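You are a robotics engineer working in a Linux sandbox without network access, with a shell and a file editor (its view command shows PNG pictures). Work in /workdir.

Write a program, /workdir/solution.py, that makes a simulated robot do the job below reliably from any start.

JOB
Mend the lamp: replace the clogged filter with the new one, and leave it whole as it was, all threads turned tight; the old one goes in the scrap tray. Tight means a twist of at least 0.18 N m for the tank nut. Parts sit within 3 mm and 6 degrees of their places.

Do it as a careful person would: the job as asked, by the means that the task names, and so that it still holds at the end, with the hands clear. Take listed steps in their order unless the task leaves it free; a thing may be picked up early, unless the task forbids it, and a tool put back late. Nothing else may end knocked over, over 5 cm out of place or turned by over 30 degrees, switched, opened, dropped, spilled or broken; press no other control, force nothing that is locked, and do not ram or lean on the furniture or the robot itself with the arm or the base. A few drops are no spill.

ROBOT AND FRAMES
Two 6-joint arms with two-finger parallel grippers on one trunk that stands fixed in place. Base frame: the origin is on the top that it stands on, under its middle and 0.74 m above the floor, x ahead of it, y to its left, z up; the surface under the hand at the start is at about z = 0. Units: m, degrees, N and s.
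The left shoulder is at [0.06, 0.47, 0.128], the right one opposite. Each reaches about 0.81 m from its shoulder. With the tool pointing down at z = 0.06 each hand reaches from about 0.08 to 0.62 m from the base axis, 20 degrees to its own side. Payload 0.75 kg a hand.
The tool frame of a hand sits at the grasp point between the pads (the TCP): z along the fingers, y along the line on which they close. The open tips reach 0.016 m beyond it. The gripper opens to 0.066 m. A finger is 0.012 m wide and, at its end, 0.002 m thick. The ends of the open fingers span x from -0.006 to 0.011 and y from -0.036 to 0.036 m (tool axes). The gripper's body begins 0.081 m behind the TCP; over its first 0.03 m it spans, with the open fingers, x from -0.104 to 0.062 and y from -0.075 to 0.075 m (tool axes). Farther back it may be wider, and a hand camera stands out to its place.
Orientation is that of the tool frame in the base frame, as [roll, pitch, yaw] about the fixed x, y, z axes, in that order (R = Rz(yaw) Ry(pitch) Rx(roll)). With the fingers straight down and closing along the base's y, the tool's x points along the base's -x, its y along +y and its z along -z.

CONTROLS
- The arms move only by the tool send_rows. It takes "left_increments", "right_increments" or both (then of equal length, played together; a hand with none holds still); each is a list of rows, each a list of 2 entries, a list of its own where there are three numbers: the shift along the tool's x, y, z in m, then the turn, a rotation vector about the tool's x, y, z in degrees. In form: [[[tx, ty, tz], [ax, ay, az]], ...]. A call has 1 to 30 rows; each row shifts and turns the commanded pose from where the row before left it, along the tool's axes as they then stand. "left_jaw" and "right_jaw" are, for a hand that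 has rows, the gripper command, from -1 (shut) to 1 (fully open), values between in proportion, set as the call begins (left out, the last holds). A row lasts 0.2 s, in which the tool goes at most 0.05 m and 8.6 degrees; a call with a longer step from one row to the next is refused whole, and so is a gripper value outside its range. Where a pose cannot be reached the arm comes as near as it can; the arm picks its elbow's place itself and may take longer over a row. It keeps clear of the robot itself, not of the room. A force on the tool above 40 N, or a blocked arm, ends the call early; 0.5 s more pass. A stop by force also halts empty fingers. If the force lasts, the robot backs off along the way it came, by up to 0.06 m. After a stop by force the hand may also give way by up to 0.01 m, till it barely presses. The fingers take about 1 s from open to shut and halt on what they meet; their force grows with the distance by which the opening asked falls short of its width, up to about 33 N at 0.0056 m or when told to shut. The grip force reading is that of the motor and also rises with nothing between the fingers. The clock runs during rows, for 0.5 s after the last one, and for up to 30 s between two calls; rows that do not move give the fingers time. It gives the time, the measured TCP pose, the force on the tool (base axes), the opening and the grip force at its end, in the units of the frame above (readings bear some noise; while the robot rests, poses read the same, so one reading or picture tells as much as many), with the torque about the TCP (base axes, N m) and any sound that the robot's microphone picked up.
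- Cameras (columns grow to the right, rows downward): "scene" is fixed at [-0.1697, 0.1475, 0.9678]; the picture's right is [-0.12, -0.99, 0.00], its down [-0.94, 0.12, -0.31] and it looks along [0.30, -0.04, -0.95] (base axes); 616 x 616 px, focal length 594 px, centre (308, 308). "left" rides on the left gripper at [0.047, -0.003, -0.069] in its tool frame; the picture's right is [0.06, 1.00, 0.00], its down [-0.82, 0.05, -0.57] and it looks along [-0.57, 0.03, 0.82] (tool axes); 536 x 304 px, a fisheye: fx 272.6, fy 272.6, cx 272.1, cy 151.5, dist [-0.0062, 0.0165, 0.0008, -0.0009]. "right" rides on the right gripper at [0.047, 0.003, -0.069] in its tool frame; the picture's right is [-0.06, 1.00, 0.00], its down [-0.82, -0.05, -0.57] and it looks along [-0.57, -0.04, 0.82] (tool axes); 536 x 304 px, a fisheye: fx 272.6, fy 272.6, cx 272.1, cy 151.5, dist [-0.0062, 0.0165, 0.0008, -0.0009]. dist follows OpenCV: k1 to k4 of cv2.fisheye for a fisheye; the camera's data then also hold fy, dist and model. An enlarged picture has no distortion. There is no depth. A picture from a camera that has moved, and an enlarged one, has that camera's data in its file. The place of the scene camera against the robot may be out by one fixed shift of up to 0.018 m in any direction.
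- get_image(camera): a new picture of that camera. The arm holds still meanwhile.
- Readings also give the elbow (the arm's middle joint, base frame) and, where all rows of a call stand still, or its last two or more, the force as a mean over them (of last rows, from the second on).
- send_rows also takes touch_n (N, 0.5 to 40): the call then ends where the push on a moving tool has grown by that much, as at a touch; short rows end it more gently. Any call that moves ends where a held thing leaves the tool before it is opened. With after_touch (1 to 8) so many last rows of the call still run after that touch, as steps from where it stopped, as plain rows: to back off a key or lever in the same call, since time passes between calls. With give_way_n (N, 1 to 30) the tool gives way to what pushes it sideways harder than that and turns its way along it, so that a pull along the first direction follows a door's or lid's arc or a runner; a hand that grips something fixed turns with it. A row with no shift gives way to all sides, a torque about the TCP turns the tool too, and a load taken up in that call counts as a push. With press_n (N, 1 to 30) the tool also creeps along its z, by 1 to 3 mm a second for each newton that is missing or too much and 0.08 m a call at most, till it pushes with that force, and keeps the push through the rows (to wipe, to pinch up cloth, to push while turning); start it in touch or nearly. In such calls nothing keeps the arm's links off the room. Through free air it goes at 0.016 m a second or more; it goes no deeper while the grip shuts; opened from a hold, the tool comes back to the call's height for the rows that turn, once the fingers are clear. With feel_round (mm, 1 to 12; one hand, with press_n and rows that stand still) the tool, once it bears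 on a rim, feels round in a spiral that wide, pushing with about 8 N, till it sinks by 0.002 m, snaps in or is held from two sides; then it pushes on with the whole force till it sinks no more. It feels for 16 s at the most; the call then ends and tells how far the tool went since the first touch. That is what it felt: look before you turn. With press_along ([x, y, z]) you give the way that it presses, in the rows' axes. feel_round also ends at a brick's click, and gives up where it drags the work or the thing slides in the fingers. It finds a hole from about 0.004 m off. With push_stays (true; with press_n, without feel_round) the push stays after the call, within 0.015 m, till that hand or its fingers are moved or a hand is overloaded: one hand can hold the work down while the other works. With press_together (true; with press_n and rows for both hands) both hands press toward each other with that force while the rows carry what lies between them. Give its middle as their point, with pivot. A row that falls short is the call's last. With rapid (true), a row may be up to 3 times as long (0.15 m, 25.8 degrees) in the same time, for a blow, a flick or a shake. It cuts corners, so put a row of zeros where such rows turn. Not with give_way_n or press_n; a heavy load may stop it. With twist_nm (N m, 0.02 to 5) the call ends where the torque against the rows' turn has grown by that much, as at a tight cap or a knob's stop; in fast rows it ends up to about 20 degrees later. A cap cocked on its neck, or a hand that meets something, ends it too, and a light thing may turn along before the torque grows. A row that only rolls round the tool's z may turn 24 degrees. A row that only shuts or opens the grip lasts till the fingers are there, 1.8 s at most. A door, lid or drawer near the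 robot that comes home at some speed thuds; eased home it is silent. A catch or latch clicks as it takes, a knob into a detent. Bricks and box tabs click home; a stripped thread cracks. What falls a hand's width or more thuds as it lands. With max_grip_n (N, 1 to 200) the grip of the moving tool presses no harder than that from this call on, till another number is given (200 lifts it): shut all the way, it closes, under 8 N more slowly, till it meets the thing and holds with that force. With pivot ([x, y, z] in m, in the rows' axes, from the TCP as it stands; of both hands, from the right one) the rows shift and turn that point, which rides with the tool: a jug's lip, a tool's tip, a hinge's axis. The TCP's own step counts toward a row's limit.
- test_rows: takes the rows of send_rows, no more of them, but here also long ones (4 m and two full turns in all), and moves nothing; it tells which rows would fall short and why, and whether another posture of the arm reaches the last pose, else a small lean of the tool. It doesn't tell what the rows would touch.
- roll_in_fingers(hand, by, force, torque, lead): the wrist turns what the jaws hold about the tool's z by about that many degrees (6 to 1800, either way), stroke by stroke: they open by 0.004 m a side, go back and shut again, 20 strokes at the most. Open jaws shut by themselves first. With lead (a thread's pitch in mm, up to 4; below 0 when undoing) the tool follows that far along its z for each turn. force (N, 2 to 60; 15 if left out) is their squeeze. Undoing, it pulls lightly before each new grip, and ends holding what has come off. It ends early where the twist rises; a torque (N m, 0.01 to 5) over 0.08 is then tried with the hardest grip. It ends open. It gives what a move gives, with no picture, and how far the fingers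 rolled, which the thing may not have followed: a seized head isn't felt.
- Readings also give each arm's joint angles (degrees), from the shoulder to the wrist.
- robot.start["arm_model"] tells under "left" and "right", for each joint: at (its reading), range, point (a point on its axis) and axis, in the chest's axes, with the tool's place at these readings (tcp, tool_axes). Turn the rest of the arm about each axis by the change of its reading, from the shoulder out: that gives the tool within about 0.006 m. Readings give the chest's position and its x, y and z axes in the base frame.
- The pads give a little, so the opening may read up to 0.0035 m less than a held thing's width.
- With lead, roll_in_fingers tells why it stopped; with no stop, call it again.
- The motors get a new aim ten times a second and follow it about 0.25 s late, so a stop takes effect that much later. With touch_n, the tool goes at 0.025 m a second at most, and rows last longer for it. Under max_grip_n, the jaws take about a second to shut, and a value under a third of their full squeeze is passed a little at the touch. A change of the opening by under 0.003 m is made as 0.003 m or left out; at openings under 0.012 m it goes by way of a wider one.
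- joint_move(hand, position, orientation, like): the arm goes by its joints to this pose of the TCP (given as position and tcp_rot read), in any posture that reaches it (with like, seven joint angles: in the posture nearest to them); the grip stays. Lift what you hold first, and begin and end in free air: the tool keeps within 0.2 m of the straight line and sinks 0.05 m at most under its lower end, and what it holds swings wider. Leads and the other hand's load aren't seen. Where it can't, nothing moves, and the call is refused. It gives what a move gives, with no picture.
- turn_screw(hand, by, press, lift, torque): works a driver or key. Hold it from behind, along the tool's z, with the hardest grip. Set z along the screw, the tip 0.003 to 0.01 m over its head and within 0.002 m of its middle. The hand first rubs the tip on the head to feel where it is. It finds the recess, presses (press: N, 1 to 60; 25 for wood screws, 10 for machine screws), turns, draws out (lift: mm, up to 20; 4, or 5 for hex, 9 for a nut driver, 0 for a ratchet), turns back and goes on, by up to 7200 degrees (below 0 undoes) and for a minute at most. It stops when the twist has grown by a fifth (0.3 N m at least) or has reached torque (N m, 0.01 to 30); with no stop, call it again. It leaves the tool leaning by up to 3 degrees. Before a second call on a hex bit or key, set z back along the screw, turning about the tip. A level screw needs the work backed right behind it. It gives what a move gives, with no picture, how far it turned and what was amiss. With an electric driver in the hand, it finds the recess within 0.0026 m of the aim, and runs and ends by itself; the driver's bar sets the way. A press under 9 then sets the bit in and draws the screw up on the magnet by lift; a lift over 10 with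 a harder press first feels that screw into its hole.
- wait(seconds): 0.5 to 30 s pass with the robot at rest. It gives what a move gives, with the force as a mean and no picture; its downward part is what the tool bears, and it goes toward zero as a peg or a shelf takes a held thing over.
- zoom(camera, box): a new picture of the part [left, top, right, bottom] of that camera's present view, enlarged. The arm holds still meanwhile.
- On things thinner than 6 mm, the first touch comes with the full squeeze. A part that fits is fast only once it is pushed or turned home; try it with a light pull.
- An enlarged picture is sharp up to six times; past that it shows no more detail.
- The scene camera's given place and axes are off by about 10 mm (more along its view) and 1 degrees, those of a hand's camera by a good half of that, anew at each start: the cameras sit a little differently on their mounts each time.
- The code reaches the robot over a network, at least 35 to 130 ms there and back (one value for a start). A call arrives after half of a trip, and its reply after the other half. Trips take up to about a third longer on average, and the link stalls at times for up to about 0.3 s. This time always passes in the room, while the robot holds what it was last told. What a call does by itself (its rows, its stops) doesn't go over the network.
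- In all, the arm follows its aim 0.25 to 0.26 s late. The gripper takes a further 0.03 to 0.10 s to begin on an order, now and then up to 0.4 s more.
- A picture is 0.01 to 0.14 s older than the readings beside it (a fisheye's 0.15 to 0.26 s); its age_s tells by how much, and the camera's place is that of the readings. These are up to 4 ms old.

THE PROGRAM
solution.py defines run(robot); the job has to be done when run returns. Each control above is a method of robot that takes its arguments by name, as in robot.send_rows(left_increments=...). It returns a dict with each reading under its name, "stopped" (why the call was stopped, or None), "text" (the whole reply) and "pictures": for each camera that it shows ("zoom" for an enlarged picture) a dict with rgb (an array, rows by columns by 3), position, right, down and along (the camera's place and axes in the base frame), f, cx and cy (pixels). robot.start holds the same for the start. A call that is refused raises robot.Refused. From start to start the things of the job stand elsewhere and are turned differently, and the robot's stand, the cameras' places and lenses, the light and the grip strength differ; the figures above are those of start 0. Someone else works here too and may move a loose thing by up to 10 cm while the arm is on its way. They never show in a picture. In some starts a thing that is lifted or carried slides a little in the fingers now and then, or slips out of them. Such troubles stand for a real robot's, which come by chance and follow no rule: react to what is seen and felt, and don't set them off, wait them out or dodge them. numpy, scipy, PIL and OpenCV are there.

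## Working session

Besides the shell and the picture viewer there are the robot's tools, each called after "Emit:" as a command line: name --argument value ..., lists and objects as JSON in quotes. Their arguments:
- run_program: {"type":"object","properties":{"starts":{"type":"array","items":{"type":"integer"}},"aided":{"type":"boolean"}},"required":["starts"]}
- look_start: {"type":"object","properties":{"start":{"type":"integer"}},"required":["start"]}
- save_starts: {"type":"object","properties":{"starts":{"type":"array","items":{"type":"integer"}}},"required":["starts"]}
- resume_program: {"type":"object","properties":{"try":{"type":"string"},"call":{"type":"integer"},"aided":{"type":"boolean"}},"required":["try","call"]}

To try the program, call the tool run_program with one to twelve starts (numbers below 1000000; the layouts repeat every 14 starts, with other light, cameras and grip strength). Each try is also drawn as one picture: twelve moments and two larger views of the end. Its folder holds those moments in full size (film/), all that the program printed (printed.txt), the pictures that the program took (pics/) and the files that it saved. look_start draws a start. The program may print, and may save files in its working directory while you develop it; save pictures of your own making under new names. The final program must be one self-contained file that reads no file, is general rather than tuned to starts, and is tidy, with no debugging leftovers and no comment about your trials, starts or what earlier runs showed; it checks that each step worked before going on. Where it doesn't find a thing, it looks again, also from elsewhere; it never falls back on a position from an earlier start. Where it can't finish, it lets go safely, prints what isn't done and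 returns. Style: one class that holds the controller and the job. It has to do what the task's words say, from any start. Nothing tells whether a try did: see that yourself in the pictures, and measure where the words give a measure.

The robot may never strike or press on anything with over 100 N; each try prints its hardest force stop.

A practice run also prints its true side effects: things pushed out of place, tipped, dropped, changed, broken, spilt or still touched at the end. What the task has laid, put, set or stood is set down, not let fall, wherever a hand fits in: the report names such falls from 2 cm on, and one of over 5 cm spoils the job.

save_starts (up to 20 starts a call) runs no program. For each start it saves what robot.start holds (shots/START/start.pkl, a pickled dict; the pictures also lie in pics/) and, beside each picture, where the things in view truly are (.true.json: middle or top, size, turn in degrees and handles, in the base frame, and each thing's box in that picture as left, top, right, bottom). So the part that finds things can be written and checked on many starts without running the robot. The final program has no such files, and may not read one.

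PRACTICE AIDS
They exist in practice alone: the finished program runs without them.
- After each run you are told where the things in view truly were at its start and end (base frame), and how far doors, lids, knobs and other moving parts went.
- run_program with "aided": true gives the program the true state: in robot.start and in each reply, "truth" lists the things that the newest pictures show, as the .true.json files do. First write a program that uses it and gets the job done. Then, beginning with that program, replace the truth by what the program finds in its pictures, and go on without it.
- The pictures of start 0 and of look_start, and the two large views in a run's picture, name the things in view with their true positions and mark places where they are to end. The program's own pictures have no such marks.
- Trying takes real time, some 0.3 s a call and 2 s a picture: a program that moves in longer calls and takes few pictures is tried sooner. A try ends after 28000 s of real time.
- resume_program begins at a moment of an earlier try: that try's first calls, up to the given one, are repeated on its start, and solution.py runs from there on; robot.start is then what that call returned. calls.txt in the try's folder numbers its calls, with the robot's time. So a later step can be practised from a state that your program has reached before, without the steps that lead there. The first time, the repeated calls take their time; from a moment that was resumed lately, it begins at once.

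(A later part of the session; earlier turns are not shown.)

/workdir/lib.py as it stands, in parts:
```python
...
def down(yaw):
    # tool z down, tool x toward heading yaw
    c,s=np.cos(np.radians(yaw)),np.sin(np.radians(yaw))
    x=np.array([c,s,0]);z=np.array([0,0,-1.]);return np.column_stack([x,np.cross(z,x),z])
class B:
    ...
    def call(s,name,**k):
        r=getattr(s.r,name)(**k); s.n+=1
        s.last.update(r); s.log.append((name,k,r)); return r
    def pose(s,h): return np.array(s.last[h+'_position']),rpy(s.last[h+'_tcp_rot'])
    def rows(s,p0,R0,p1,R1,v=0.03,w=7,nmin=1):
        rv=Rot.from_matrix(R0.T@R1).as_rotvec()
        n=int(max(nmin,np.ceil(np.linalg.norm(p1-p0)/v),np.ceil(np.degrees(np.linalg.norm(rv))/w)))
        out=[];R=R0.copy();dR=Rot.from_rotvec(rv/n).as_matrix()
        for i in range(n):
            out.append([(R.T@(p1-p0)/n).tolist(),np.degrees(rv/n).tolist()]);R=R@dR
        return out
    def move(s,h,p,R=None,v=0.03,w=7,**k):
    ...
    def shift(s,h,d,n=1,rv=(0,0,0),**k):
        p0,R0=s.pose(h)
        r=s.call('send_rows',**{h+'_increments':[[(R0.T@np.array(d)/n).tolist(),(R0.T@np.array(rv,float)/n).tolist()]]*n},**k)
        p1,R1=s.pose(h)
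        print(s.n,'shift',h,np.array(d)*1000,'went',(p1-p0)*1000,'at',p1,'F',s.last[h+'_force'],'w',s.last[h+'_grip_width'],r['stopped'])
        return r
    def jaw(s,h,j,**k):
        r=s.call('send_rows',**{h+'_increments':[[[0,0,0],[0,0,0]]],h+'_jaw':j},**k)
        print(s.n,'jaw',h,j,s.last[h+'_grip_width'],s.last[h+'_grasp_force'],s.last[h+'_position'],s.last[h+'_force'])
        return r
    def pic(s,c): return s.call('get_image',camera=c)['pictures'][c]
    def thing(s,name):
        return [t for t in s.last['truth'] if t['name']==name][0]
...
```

View /workdir/m1.png

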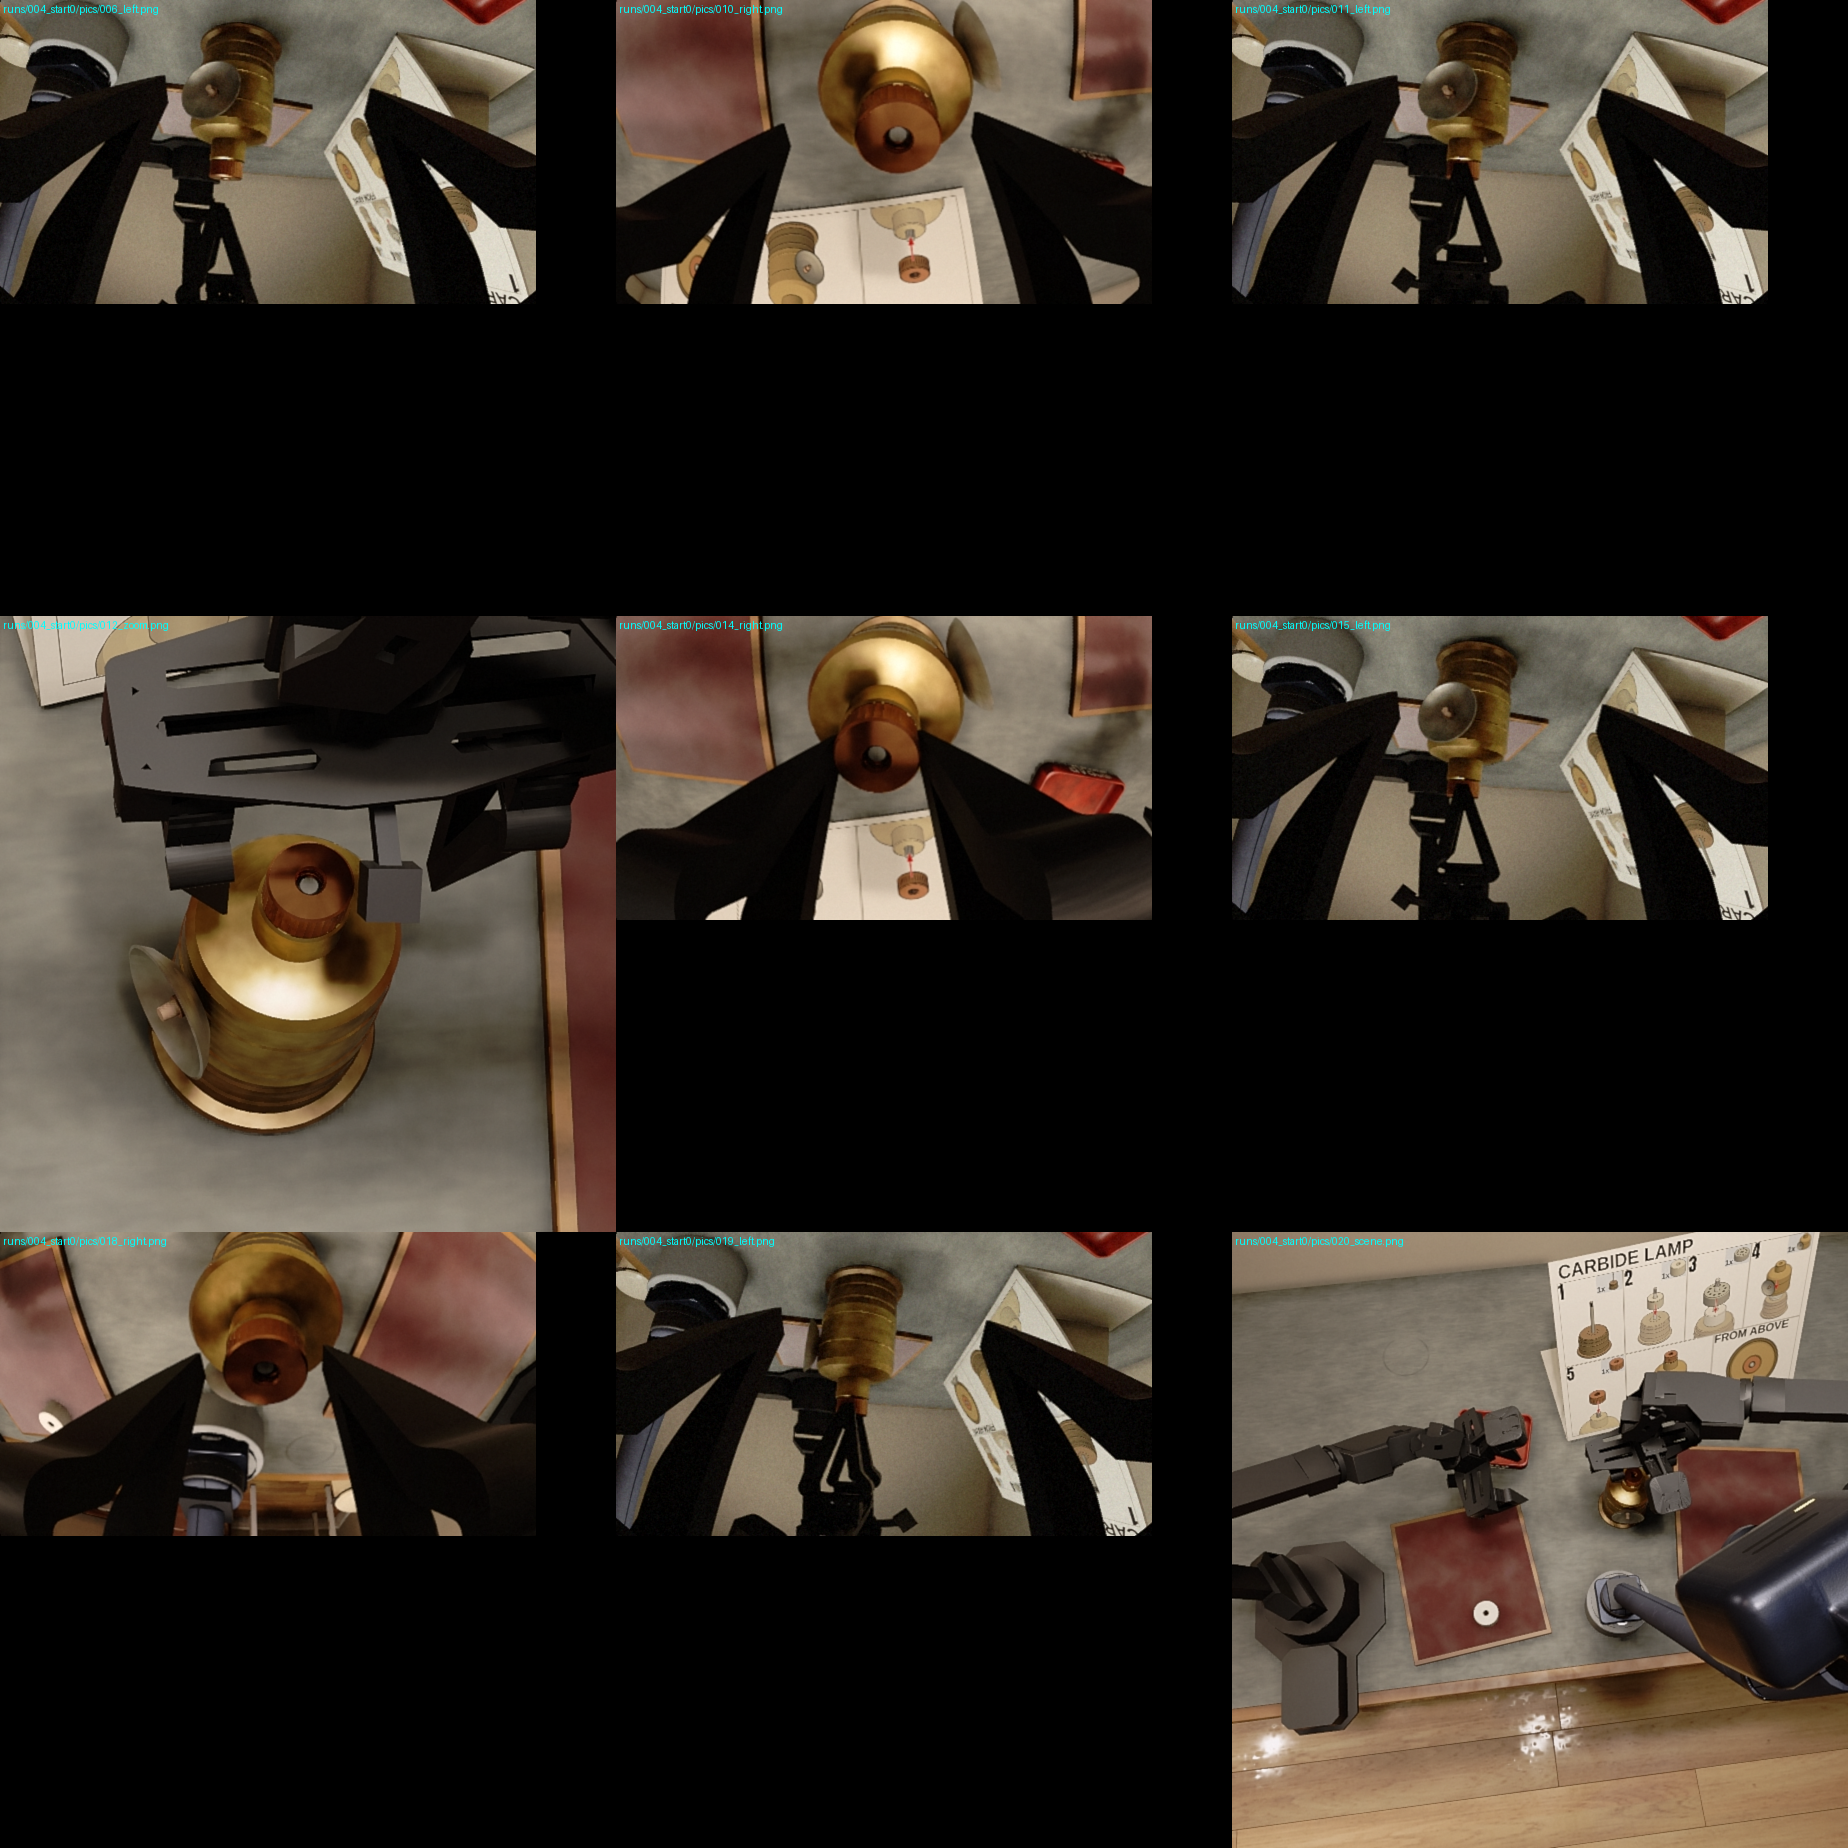

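View /workdir/runs/004_start0/film.png

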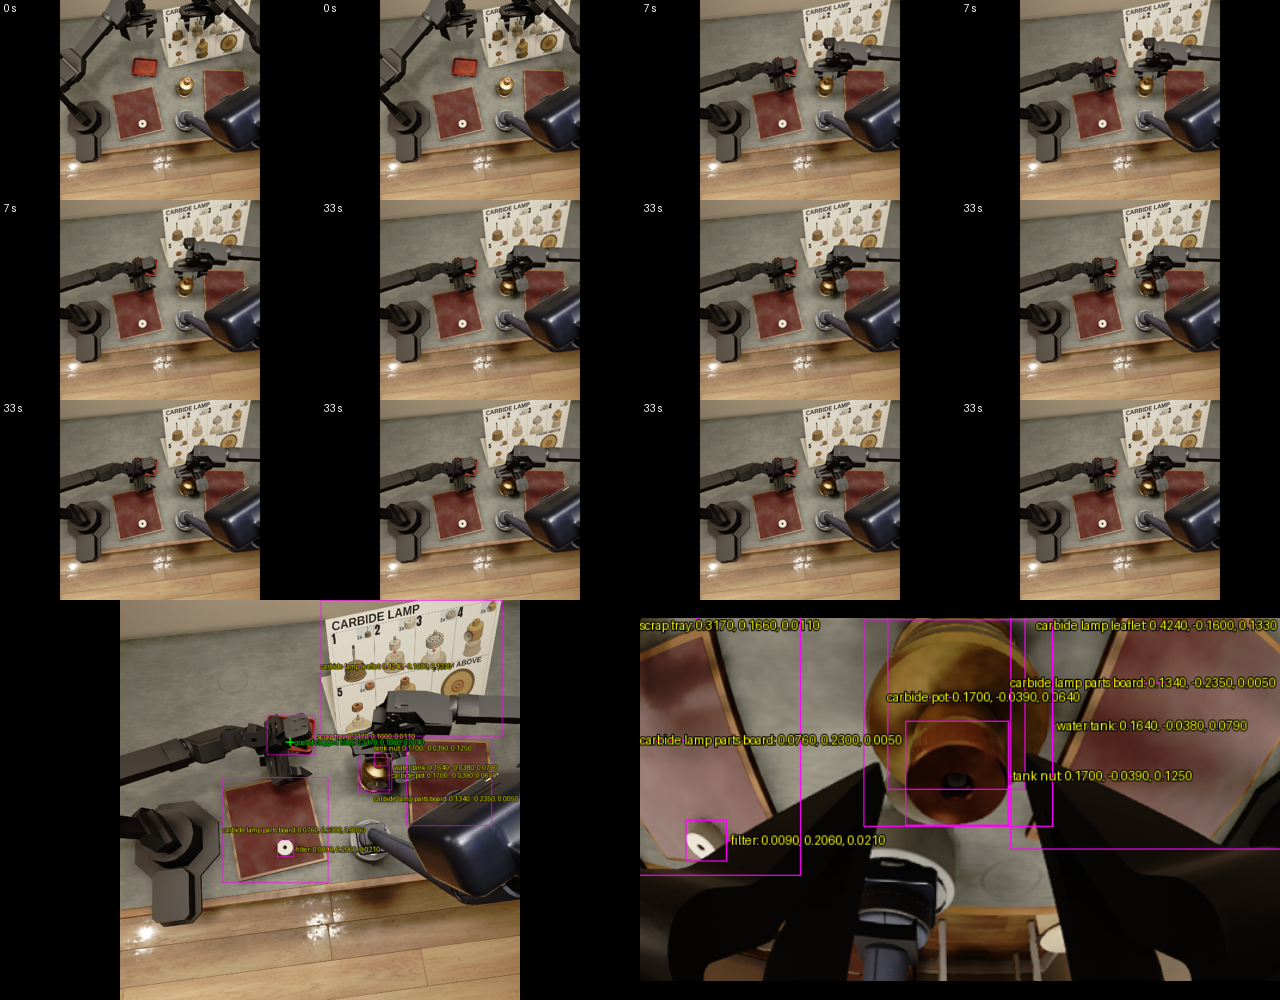

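```bash
cd /workdir; cat >> lib.py <<'E'

IDX=[0,1,3,4,5,6]
class Kin:
    def __init__(s,m,chest=(0,0,0.128)):
        s.q0=np.radians(np.array(m['at'])[IDX]); s.P=np.array(m['point'])[IDX]+chest
        A=np.array(m['axis'])[IDX]; s.A=A/np.linalg.norm(A,axis=1)[:,None]
        s.t=np.array(m['tcp'])+chest; s.R=Rot.from_matrix(np.array(m['tool_axes']).T).as_matrix()
        s.lim=np.radians(np.array(m['range'])[IDX])
    def fk(s,q):
        R=np.eye(3);t=np.zeros(3);ax=[];pt=[]
        for i in range(6):
            ax.append(R@s.A[i]);pt.append(R@s.P[i]+t)
            Ri=Rot.from_rotvec(s.A[i]*(q[i]-s.q0[i])).as_matrix()
            t=t+R@(s.P[i]-Ri@s.P[i]);R=R@Ri
        p=R@s.t+t;ax=np.array(ax);pt=np.array(pt)
        J=np.vstack([np.cross(ax,p-pt).T,ax.T])
        return p,R@s.R,J
    def ik(s,p,R,q):
        q=np.array(q,float)
        for i in range(40):
            p0,R0,J=s.fk(q)
            e=np.r_[p-p0,Rot.from_matrix(R@R0.T).as_rotvec()]
            if np.abs(e).max()<1e-7: break
            d=np.linalg.solve(J.T@J+1e-6*np.eye(6),J.T@e)
            q=q+d*min(1,0.3/np.abs(d).max())
        return q
E
cat > solution.py <<'E'
import sys,os
sys.path.insert(0,'/workdir')
from lib import *
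def run(robot):
    b=B(robot)
    L=np.array(b.thing('tank nut')['centre'])
    h='right'
    K=Kin(robot.start['arm_model'][h])
    r=b.move(h,[L[0],L[1],0.22],down(180))
    p=np.array([L[0],L[1],0.20]);R=down(180)
    b.call('joint_move',hand=h,position=p.tolist(),orientation=[180,0,180])
    q=lambda: np.radians(np.array(b.last[h+'_joint angles'])[IDX])
    qc=K.ik(p,R,q())
    data=[]
    def rec(tag):
        pm,Rm=b.pose(h); qm=K.ik(pm,Rm,q())
        _,_,J=K.fk(qm)
        tau=J.T@np.r_[b.last[h+'_force'],b.last[h+'_torque']]
        print(tag,'cmd-meas',np.round(np.degrees(qc-qm),2),'tau',np.round(tau,2),'ikerr',np.round(np.degrees(qm-q()),2))
        data.append((tag,qc.copy(),qm,q(),tau))
    rec('start')
    def goq(qn):
        nonlocal qc
        p0,R0,_=K.fk(qc);p1,R1,_=K.fk(qn)
        b.call('send_rows',**{h+'_increments':b.rows(p0,R0,p1,R1)})
        qc=qn
    for j in range(6):
        st=np.radians([0.25,0.25,0.25,0.4,0.4,0.4][j])
        for sg in [1]*6+[-1]*12+[1]*6:
            d=np.zeros(6);d[j]=sg*st
            goq(qc+d);rec(f'j{j} {sg:+d}')
    pickle.dump(data,open('id.pkl','wb'))
E
```

```text
(no output)
```

Emit:
run_program --starts '[0]' --aided true

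```text
start 0: the program ran to its end; ended at 114 s after 146 calls; force stops 0; side effects: none; picture: runs/005_start0/film.png
truly, at the start (base frame, m): carbide pot middle [0.166, -0.025, 0.064], turned -160.0 degrees; filter middle [0.009, 0.206, 0.021], turned -47.0 degrees; water tank middle [0.164, -0.02, 0.079], turned -160.0 degrees; tank nut middle [0.166, -0.025, 0.125], turned -160.0 degrees; scrap tray top [0.317, 0.166, 0.004], turned -103.0 degrees; carbide lamp leaflet middle [0.424, -0.16, 0.133], turned -83.0 degrees; scrap tray middle [0.317, 0.166, 0.011], turned -103.0 degrees; carbide lamp parts board middle [0.134, -0.235, 0.005], turned -99.0 degrees; carbide lamp parts board middle [0.076, 0.23, 0.005], turned -83.0 degrees
truly, at the end (base frame, m): carbide pot middle [0.166, -0.025, 0.064], turned -160.0 degrees; filter middle [0.009, 0.206, 0.021], turned -47.0 degrees; water tank middle [0.164, -0.02, 0.079], turned -160.0 degrees; tank nut middle [0.166, -0.025, 0.125], turned -160.0 degrees; scrap tray top [0.317, 0.166, 0.004], turned -103.0 degrees; carbide lamp parts board middle [0.134, -0.235, 0.005], turned -99.0 degrees; scrap tray middle [0.317, 0.166, 0.011], turned -103.0 degrees; carbide lamp leaflet middle [0.424, -0.16, 0.133], turned -83.0 degrees; carbide lamp parts board middle [0.076, 0.23, 0.005], turned -83.0 degrees
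 -1 cmd-meas [-0.06 -1.33 -0.05  0.02 -0.24 -0.06] tau [ 0.04  1.24  2.29 -0.07  1.16 -0.04] ikerr [ 0.06  0.03 -0.08 -0.08  0.09  0.02]
j5 -1 cmd-meas [ 0.01 -1.28 -0.13 -0.08 -0.14  0.11] tau [ 0.3   0.95  2.49  0.05  1.46 -0.01] ikerr [-0.01 -0.02 -0.01  0.02 -0.01 -0.05]
j5 -1 cmd-meas [ 0.01 -1.28 -0.13 -0.08 -0.14 -0.29] tau [ 0.15  1.42  2.44 -0.05  1.17  0.02] ikerr [-0.01 -0.02 -0.01  0.02 -0.01  0.05]
j5 -1 cmd-meas [ 0.   -1.28 -0.13 -0.07 -0.14 -0.29] tau [-0.22  0.53 -0.22 -0.17 -0.43  0.06] ikerr [-0.01 -0.02 -0.01  0.01 -0.01  0.05]
j5 -1 cmd-meas [-0.   -1.28 -0.13 -0.06 -0.14 -0.2 ] tau [-0.06  0.04 -0.61 -0.12 -0.5   0.03] ikerr [-0.   -0.02 -0.01 -0.   -0.01 -0.04]
j5 -1 cmd-meas [-0.02 -1.28 -0.14 -0.05 -0.14 -0.32] tau [ 0.16  0.16 -0.49 -0.03 -0.47  0.03] ikerr [ 0.01 -0.03 -0.   -0.01 -0.01  0.07]
j5 -1 cmd-meas [-0.02 -1.28 -0.14 -0.04 -0.14 -0.32] tau [ 0.13  0.32 -0.46  0.01 -0.52  0.04] ikerr [ 0.02 -0.03 -0.   -0.02 -0.01  0.08]
j5 -1 cmd-meas [ 0.01 -1.3  -0.11 -0.12 -0.17 -0.18] tau [ 0.18  0.24 -0.47  0.01 -0.48  0.03] ikerr [-0.02 -0.01 -0.03  0.06  0.03 -0.06]
j5 -1 cmd-meas [ 0.   -1.35 -0.03  0.1  -0.25 -0.29] tau [-0.37 -0.19 -0.77 -0.2  -0.47  0.02] ikerr [-0.01  0.04 -0.11  0.04  0.1   0.05]
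j5 -1 cmd-meas [ 0.01 -1.28 -0.14 -0.   -0.14 -0.08] tau [ 0.12 -0.22 -0.7  -0.03 -0.43  0.  ] ikerr [-0.02 -0.03 -0.    0.04 -0.01  0.04]
j5 -1 cmd-meas [-0.01 -1.29 -0.11  0.01 -0.15 -0.1 ] tau [-0.02  0.6   0.06 -0.08 -0.24  0.03] ikerr [ 0.   -0.01 -0.03  0.03  0.    0.06]
j5 -1 cmd-meas [-0.02 -1.29 -0.11  0.02 -0.15 -0.01] tau [ 0.44 -0.18 -0.43  0.11 -0.23  0.  ] ikerr [ 0.01 -0.01 -0.03  0.02  0.   -0.03]
j5 +1 cmd-meas [-0.02 -1.29 -0.12  0.02 -0.15  0.08] tau [-0.13 -0.04 -0.54 -0.14 -0.4  -0.05] ikerr [ 0.02 -0.02 -0.02 -0.07 -0.    0.08]
j5 +1 cmd-meas [-0.03 -1.28 -0.13  0.01 -0.14  0.37] tau [ 0.04  0.06 -0.59 -0.07 -0.48 -0.02] ikerr [ 0.03 -0.02 -0.01 -0.07 -0.   -0.01]
j5 +1 cmd-meas [-0.   -1.3  -0.11 -0.09 -0.18  0.4 ] tau [ 0.34  0.21 -0.45  0.05 -0.43 -0.05] ikerr [-0.01 -0.01 -0.03  0.04  0.03  0.05]
j5 +1 cmd-meas [-0.04 -1.33 -0.05  0.11 -0.24  0.17] tau [-0.31 -0.46 -1.17 -0.04 -0.64 -0.02] ikerr [ 0.03  0.03  0.01 -0.06  0.09  0.09]
j5 +1 cmd-meas [-0.01 -1.34 -0.04  0.1  -0.25  0.2 ] tau [ 0.02 -0.2  -0.63 -0.07 -0.37 -0.01] ikerr [ 0.    0.04 -0.1   0.05  0.1  -0.04]
j5 +1 cmd-meas [-0.01 -1.28 -0.12  0.06 -0.12  0.2 ] tau [ 0.31 -1.08 -2.33  0.07 -1.12 -0.01] ikerr [ 0.   -0.02 -0.01 -0.02 -0.03  0.06]
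```

```bash
cd /workdir; python3 -c "import matplotlib; print(matplotlib.__version__)"; pip list 2>/dev/null | head -30; cat > plot.py <<'E'
import numpy as np, cv2
def plot(panels,out,cols=3,w=500,h=260):
    rows=(len(panels)+cols-1)//cols
    M=np.full((rows*h,cols*w,3),255,np.uint8)
    C=[(255,0,0),(0,0,255),(0,140,0),(0,140,255),(140,0,140),(0,0,0)]
    for k,(title,series) in enumerate(panels):
        ox,oy=(k%cols)*w,(k//cols)*h
        X=np.concatenate([s[0] for s in series]);Y=np.concatenate([s[1] for s in series])
        x0,x1,y0,y1=X.min(),X.max()+1e-9,Y.min(),Y.max()+1e-9
        f=lambda x,y:(int(ox+50+(x-x0)/(x1-x0)*(w-60)),int(oy+h-20-(y-y0)/(y1-y0)*(h-40)))
        for v in np.linspace(y0,y1,5):
            cv2.line(M,f(x0,v),f(x1,v),(225,225,225));cv2.putText(M,'%.3g'%v,(ox,f(x0,v)[1]+4),0,0.4,(0,0,0))
        for v in (x0,x1): cv2.putText(M,'%.3g'%v,(f(v,y0)[0]-25,oy+h-4),0,0.4,(0,0,0))
        for s,c in zip(series,C):
            P=[f(x,y) for x,y in zip(s[0],s[1])]
            if len(s)<3:
                for a,b in zip(P,P[1:]): cv2.line(M,a,b,c,1,cv2.LINE_AA)
            for a in P: cv2.circle(M,a,1,c,-1)
        cv2.putText(M,title,(ox+60,oy+14),0,0.45,(0,0,0))
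    cv2.imwrite(out,M)
E
python3 - <<'E'
import pickle,numpy as np
from plot import plot
d=pickle.load(open('runs/005_start0/id.pkl','rb'))
qc=np.degrees([x[1] for x in d]);qm=np.degrees([x[2] for x in d]);tau=np.array([x[4] for x in d])
n=np.arange(len(d))
plot([(f'j{j} cmd blue, meas red',[(n,qc[:,j]-qc[0,j]),(n,qm[:,j]-qc[0,j])]) for j in range(6)]+[(f'tau{j}',[(n,tau[:,j])]) for j in range(6)],'m1.png')
E
```

```text
Traceback (most recent call last):
  File "<string>", line 1, in <module>
    import matplotlib; print(matplotlib.__version__)
    ^^^^^^^^^^^^^^^^^
ModuleNotFoundError: No module named 'matplotlib'
```

View /workdir/m1.png

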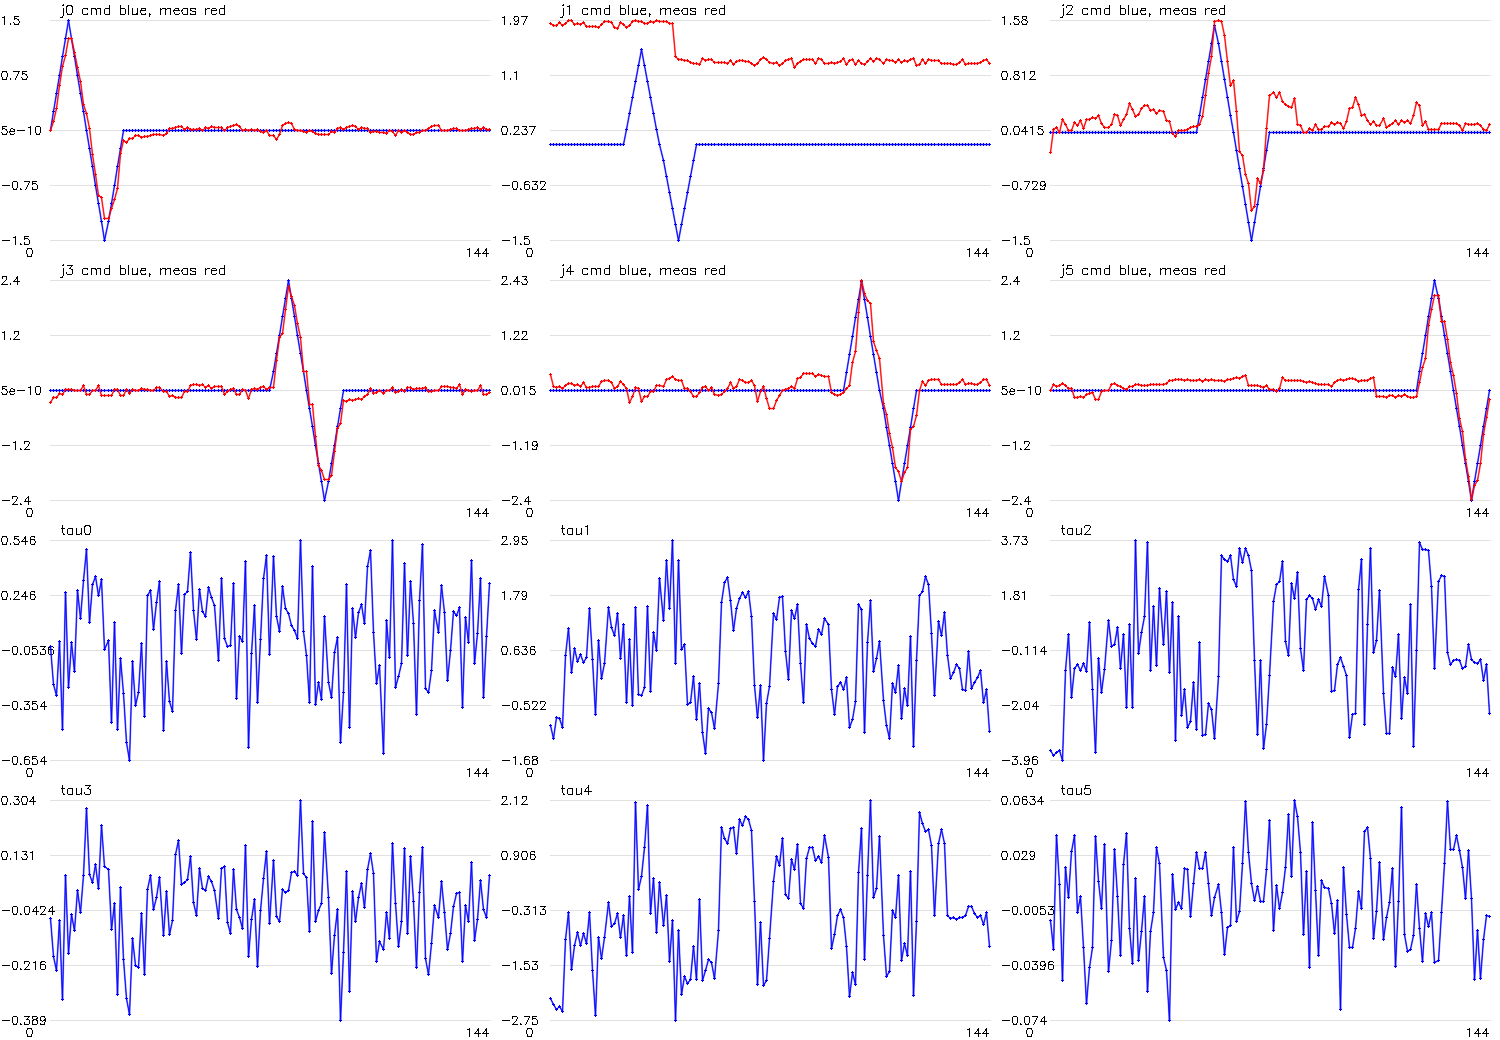

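```bash
cd /workdir; cat > solution.py <<'E'
import sys,os
sys.path.insert(0,'/workdir')
from lib import *
def run(robot):
    b=B(robot)
    data=[]
    for h,p in (('right',[0.17,-0.02,0.20]),('right',[0.13,-0.22,0.10]),('left',[0.17,0.06,0.2])):
        K=Kin(robot.start['arm_model'][h])
        p=np.array(p);R=down(180)
        r=b.move(h,p+[0,0,0.03],down(180))
        b.call('joint_move',hand=h,position=p.tolist(),orientation=[180,0,180])
        q=lambda: np.radians(np.array(b.last[h+'_joint angles'])[IDX])
        qc=K.ik(p,R,q())
        def rec(tag):
            pm,Rm=b.pose(h); qm=K.ik(pm,Rm,q())
            _,_,J=K.fk(qm)
            tau=J.T@np.r_[b.last[h+'_force'],b.last[h+'_torque']]
            data.append((tag,qc.copy(),qm,q(),tau))
        rec('start')
        def goq(qn):
            nonlocal qc
            p0,R0,_=K.fk(qc);p1,R1,_=K.fk(qn)
            b.call('send_rows',**{h+'_increments':b.rows(p0,R0,p1,R1)})
            qc=qn
        j=1;st=np.radians(0.5)
        for sg in [-1]*10+[1]*14+[-1]*12+[0]*3:
            d=np.zeros(6);d[j]=sg*st
            goq(qc+d);rec(f'j{j} {sg:+d}')
    pickle.dump(data,open('id.pkl','wb'))
E
```

```text
(no output)
```

Emit:
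run_program --starts '[0,1]'

```text
start 0: the program ran to its end; ended at 100 s after 123 calls; force stops 0; side effects: none; picture: runs/006_start0/film.png
truly, at the start (base frame, m): carbide pot middle [0.166, -0.025, 0.064], turned -160.0 degrees; filter middle [0.009, 0.206, 0.021], turned -47.0 degrees; water tank middle [0.164, -0.02, 0.079], turned -160.0 degrees; tank nut middle [0.166, -0.025, 0.125], turned -160.0 degrees; scrap tray top [0.317, 0.166, 0.004], turned -103.0 degrees; carbide lamp leaflet middle [0.424, -0.16, 0.133], turned -83.0 degrees; scrap tray middle [0.317, 0.166, 0.011], turned -103.0 degrees; carbide lamp parts board middle [0.134, -0.235, 0.005], turned -99.0 degrees; carbide lamp parts board middle [0.076, 0.23, 0.005], turned -83.0 degrees
truly, at the end (base frame, m): carbide pot middle [0.166, -0.025, 0.064], turned -160.0 degrees; filter middle [0.009, 0.206, 0.021], turned -47.0 degrees; water tank middle [0.164, -0.02, 0.079], turned -160.0 degrees; tank nut middle [0.166, -0.025, 0.125], turned -160.0 degrees; scrap tray top [0.317, 0.166, 0.004], turned -103.0 degrees; carbide lamp parts board middle [0.134, -0.235, 0.005], turned -99.0 degrees; scrap tray middle [0.317, 0.166, 0.011], turned -103.0 degrees; carbide lamp parts board middle [0.076, 0.23, 0.005], turned -83.0 degrees; carbide lamp leaflet middle [0.424, -0.16, 0.133], turned -83.0 degrees
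1 move right aim [ 0.17 -0.02  0.23] err mm [  3.6   2.3 -11.2] rot [-1.7    0.003 -0.2  ] F [4.6, 19.9, 6.5] None
42 move right aim [ 0.13 -0.22  0.13] err mm [-0.2  0.8  5.6] rot [ 1.2   -0.1    0.001] F [1.6, 10.0, 1.2] None
83 move left aim [0.17 0.06 0.23] err mm [0.2 2.8 0. ] rot [ 0.4    -0.2     0.0007] F [-1.4, 9.9, -4.2] None

start 1: the program ran to its end; ended at 98 s after 123 calls; force stops 0; side effects: none; picture: runs/006_start1/film.png
truly, at the start (base frame, m): carbide pot middle [0.172, -0.031, 0.064], turned -85.0 degrees; filter middle [0.145, 0.126, 0.019], turned -49.0 degrees; water tank middle [0.166, -0.031, 0.079], turned -85.0 degrees; tank nut middle [0.172, -0.031, 0.125], turned -85.0 degrees; scrap tray top [0.321, 0.165, 0.004], turned -101.0 degrees; carbide lamp leaflet middle [0.394, -0.153, 0.133], turned -79.0 degrees; scrap tray middle [0.321, 0.165, 0.011], turned -101.0 degrees; carbide lamp parts board middle [0.099, 0.245, 0.005], turned -93.0 degrees; carbide lamp parts board middle [0.099, -0.254, 0.005], turned -101.0 degrees
truly, at the end (base frame, m): carbide pot middle [0.172, -0.031, 0.064], turned -85.0 degrees; filter middle [0.145, 0.126, 0.019], turned -49.0 degrees; water tank middle [0.166, -0.031, 0.079], turned -85.0 degrees; tank nut middle [0.172, -0.031, 0.125], turned -85.0 degrees; scrap tray top [0.321, 0.165, 0.004], turned -101.0 degrees; carbide lamp parts board middle [0.099, -0.254, 0.005], turned -101.0 degrees; carbide lamp leaflet middle [0.394, -0.153, 0.133], turned -79.0 degrees; scrap tray middle [0.321, 0.165, 0.011], turned -101.0 degrees; carbide lamp parts board middle [0.099, 0.245, 0.005], turned -93.0 degrees
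1 move right aim [ 0.17 -0.02  0.23] err mm [ 0.7 -3.9  2.9] rot [-0.1    -0.3    -0.0003] F [-3.2, -15.9, -7.1] None
42 move right aim [ 0.13 -0.22  0.13] err mm [-1.8  1.5  5.8] rot [ 1.3005 -0.2977  0.2034] F [1.9, 11.0, 1.2] None
83 move left aim [0.17 0.06 0.23] err mm [0.6 4.  0.1] rot [ 0.2993 -0.4005 -0.199 ] F [-3.7, 13.4, -6.1] None
```

```bash
cd /workdir; python3 - <<'E'
import pickle,numpy as np,glob
from plot import plot
P=[]
for f in sorted(glob.glob('runs/00[67]*/id.pkl')):
  D=pickle.load(open(f,'rb'))
  for k in range(3):
    d=D[k*40:(k+1)*40]
    qc=np.degrees([x[1] for x in d]);qm=np.degrees([x[2] for x in d]);tau=np.array([x[4] for x in d])
    n=np.arange(len(d))
    P.append((f+f' {k}',[(n,qc[:,1]-qc[0,1]),(n,qm[:,1]-qc[0,1]),(n,qm[:,1]-qc[:,1]),(n,qm[:,2]-qc[:,2])]))
plot(P,'m1.png')
E
```

```text
(no output)
```

View /workdir/m1.png

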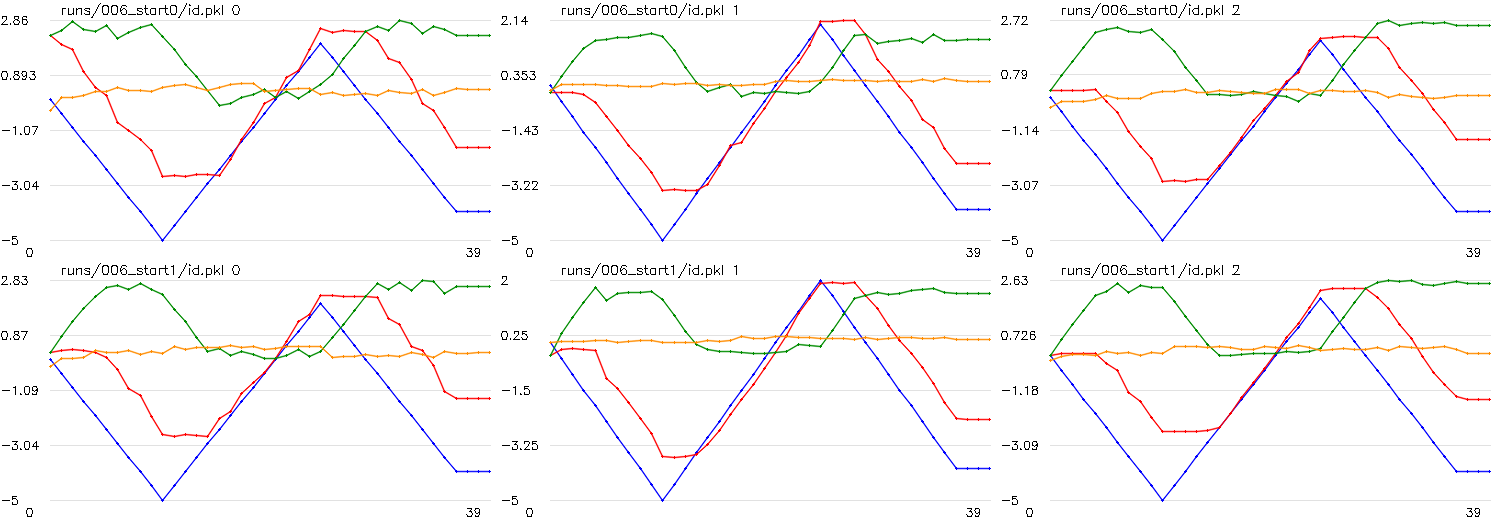

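```bash
cd /workdir; cat > solution.py <<'E'
import sys,os
sys.path.insert(0,'/workdir')
from lib import *
def run(robot):
    b=B(robot)
    h='right'
    def tr():
        b.pic('left')
        for t in b.last['truth']:
            if t['name'] in('carbide pot','water tank','tank nut'): print('   ',t['name'],t['centre'],t['yaw'],t['tilt'],t['foot_top_z'])
    for i in range(8):
        r=b.call('roll_in_fingers',hand=h,by=-360,force=15,lead=-1.25)
        print(b.n,b.last['t'],b.last[h+'_position'],b.last[h+'_tcp_rot'],b.last[h+'_grip_width'],r['stopped'],r['text'].split('chest axes')[1][55:].replace('\n','; '))
        tr()
        if b.last[h+'_grasp_force']>3: break
    b.pic(h)
E
```

```text
(no output)
```

Emit:
resume_program --try "004_start0" --call 18 --aided true

```text
start 0: the program ran to its end; ended at 64 s after 3 calls; force stops 0; side effects: cb nut is still touched; picture: runs/007_start0/film.png
truly, at the start (base frame, m): carbide pot middle [0.166, -0.025, 0.064], turned -160.0 degrees; filter middle [0.009, 0.206, 0.021], turned -47.0 degrees; water tank middle [0.164, -0.02, 0.079], turned -160.0 degrees; tank nut middle [0.166, -0.025, 0.125], turned -160.0 degrees; scrap tray top [0.317, 0.166, 0.004], turned -103.0 degrees; carbide lamp leaflet middle [0.424, -0.16, 0.133], turned -83.0 degrees; scrap tray middle [0.317, 0.166, 0.011], turned -103.0 degrees; carbide lamp parts board middle [0.134, -0.235, 0.005], turned -99.0 degrees; carbide lamp parts board middle [0.076, 0.23, 0.005], turned -83.0 degrees
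truly, at the end (base frame, m): carbide pot middle [0.17, -0.039, 0.064], turned -101.0 degrees; filter middle [0.009, 0.206, 0.021], turned -47.0 degrees; water tank middle [0.164, -0.038, 0.079], turned -100.0 degrees; tank nut middle [0.17, -0.039, 0.126], turned 91.0 degrees; scrap tray top [0.317, 0.166, 0.004], turned -103.0 degrees; scrap tray middle [0.317, 0.166, 0.011], turned -103.0 degrees; carbide lamp parts board middle [0.076, 0.23, 0.005], turned -83.0 degrees; carbide lamp parts board middle [0.134, -0.235, 0.005], turned -99.0 degrees; carbide lamp leaflet middle [0.424, -0.16, 0.133], turned -83.0 degrees
1 63.4 [0.1682, -0.0325, 0.1463] [179.8, 0.7, 48.7] 0.0265 the arm has no room for the strokes ingers rolled: -72.0; strokes: 4; stopped: the arm has no room for the strokes
    carbide pot [0.17, -0.039, 0.064] -101.0 0 [0.0, 0.128]
    water tank [0.164, -0.038, 0.079] -100.0 0 [0.04, 0.118]
    tank nut [0.17, -0.039, 0.126] 91.0 0 [0.119, 0.133]
```

```bash
cd /workdir; cat > mot.py <<'E'
from lib import *
def rot(v): return Rot.from_rotvec(v).as_matrix()
def rotvec(R): return Rot.from_matrix(R).as_rotvec()
class M(B):
    def __init__(s,robot):
        super().__init__(robot)
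        st=robot.start
        if 'arm_model' not in st:
            st=pickle.load(open('/workdir/shots/0/start.pkl','rb'))
        s.K={h:Kin(st['arm_model'][h]) for h in('left','right')}
        s.qc={h:s.q(h)-s.lag(h,s.q(h),np.ones(6))*0 for h in s.K}
        s.data=[];s.quiet=False
    def q(s,h):
        p,R=s.pose(h)
        return s.K[h].ik(p,R,np.radians(np.array(s.last[h+'_joint angles'])[IDX]))
    def lag(s,h,q,sg):
        p,R,J=s.K[h].fk(q)
        w=p-0.2*R[:,2]-s.K[h].P[1]; r=np.hypot(w[0],w[1])
        up=np.array([-.15,-0.25+1.75*(r-.26),-.15,-.15,-.15,-.2])
        dn=np.array([.15,1.6+4.5*(r-.26),.4,.15,.25,.2])
        return np.radians(np.where(sg>0,up,dn))
    def play(s,h,qs,**k):
        K=s.K[h];rows=[];p0,R0,_=K.fk(s.qc[h])
        for q in qs:
            p1,R1,_=K.fk(q)
            rows+=s.rows(p0,R0,p1,R1,0.045,8.0 if np.abs(rotvec(R0.T@R1)[:2]).max()>1e-3 else 23);p0,R0=p1,R1
        for i in range(0,len(rows),30):
            r=s.call('send_rows',**{h+'_increments':rows[i:i+30]},**k)
            if r['stopped']: break
        s.qc[h]=qs[-1].copy()
        return r
    def line(s,h,p,R,v=0.025,w=7,hold=0.0,**k):
        K=s.K[h];p0,R0=s.pose(h);q=s.q(h);q0=q.copy();p=np.array(p,float)
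        rv=rotvec(R0.T@R)
        n=int(max(1,np.ceil(np.linalg.norm(p-p0)/v),np.ceil(np.degrees(np.linalg.norm(rv))/w)))
        path=[q]
        for i in range(1,n+1):
            path.append(K.ik(p0+(p-p0)*i/n,R0@rot(rv*i/n),path[-1]))
        qc=s.qc[h].copy();cmds=[];ref=q.copy();last=np.zeros(6)
        for i in range(1,n+1):
            d=path[i]-ref;mv=np.abs(d)>np.radians([.04,.12,.06,.06,.06,.15])
            lg=s.lag(h,path[i],d)
            new=np.where(mv,path[i]-lg,qc)
            if i==1 and n>1 and mv[1] and abs(ref[1]-lg[1]-qc[1])>np.radians(.7):
                pre=qc.copy();pre[1]=ref[1]-lg[1];cmds.append(pre)
            ref=np.where(mv,path[i],ref);last=np.where(mv,np.sign(d),last);qc=new;cmds.append(qc)
        r=s.play(h,cmds,**k)
        q1=s.q(h)
        s.data.append((h,q0,q1,path[-1],s.qc[h].copy(),last))
        return r
    def goto(s,h,p,R=None,tol=0.001,tries=4,v=0.025,w=7,**k):
        p=np.array(p,float)
        if R is None:R=s.pose(h)[1]
        for i in range(tries):
            q0=s.q(h)
            r=s.line(h,p,R,v,w,**k)
            _,_,q1,qt,qc,last=s.data[-1]
            moved=(np.abs(q1-q0)>np.radians(.5))&(last!=0)
            s.qc[h]=np.where(moved,qc+0.7*(q1-s.lag(h,q1,last)-qc),qc)
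            p1,R1=s.pose(h)
            if not s.quiet: print(s.n,'goto',h,p,'err',np.round((p1-p)*1000,1),'dq',np.round(np.degrees(q1-qt),2),last.astype(int),'F',s.last[h+'_force'],r['stopped'] or '')
            if np.linalg.norm(p1-p)<tol or r['stopped']: break
        return r
    def tr(s,cam='scene'):
        s.pic(cam);s.show()
    def show(s):
        for t in s.last['truth']:
            if 'centre' in t and not any(k in t['name'] for k in('leaf','board','tray')): print('   ',t['name'],t['centre'],t['size'],t['yaw'],t['tilt'],t['foot_top_z'])
    def extra(s,r): return r['text'].split('chest axes')[1].split('\n',1)[-1].replace('\n','; ')[:200]
E
cat > solution.py <<'E'
import sys,os
sys.path.insert(0,'/workdir')
from mot import *
def run(robot):
    b=M(robot)
    L=np.array(b.thing('tank nut')['centre'])
    h='right'
    b.goto(h,[L[0],L[1],0.2],down(180))
    b.goto('left',[L[0]+0.0,L[1]+0.17,0.12],down(90)@Rot.from_euler('y',-45,degrees=True).as_matrix())
    b.goto(h,[L[0],L[1]+0.003,0.138],down(180))
    r=b.call('test_rows',right_increments=[[[0,0,0],[0,0,10]]]*16);print(r['text'])
    r=b.call('test_rows',right_increments=[[[0,0,0],[0,0,-10]]]*20);print(r['text'])
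    b.pic(h);b.jaw(h,-1);b.tr('left')
    for i in range(3):
        r=b.call('send_rows',right_increments=[[[0,0,0],[0,0,0]]]*5,press_n=15)
        print(b.pose(h)[0],b.last['right_force'],b.last['right_torque'],b.extra(r))
    b.tr('left')
    for i in range(8):
        r=b.call('send_rows',right_increments=[[[0,0,0],[0,0,-1.5]]]*4,press_n=15)
        print(b.last['t'],b.pose(h)[0],b.last['right_tcp_rot'],b.last['right_force'],b.last['right_torque'],b.extra(r))
        b.tr('left')
    pickle.dump(b.data,open('d.pkl','wb'))
E
```

```text
(no output)
```

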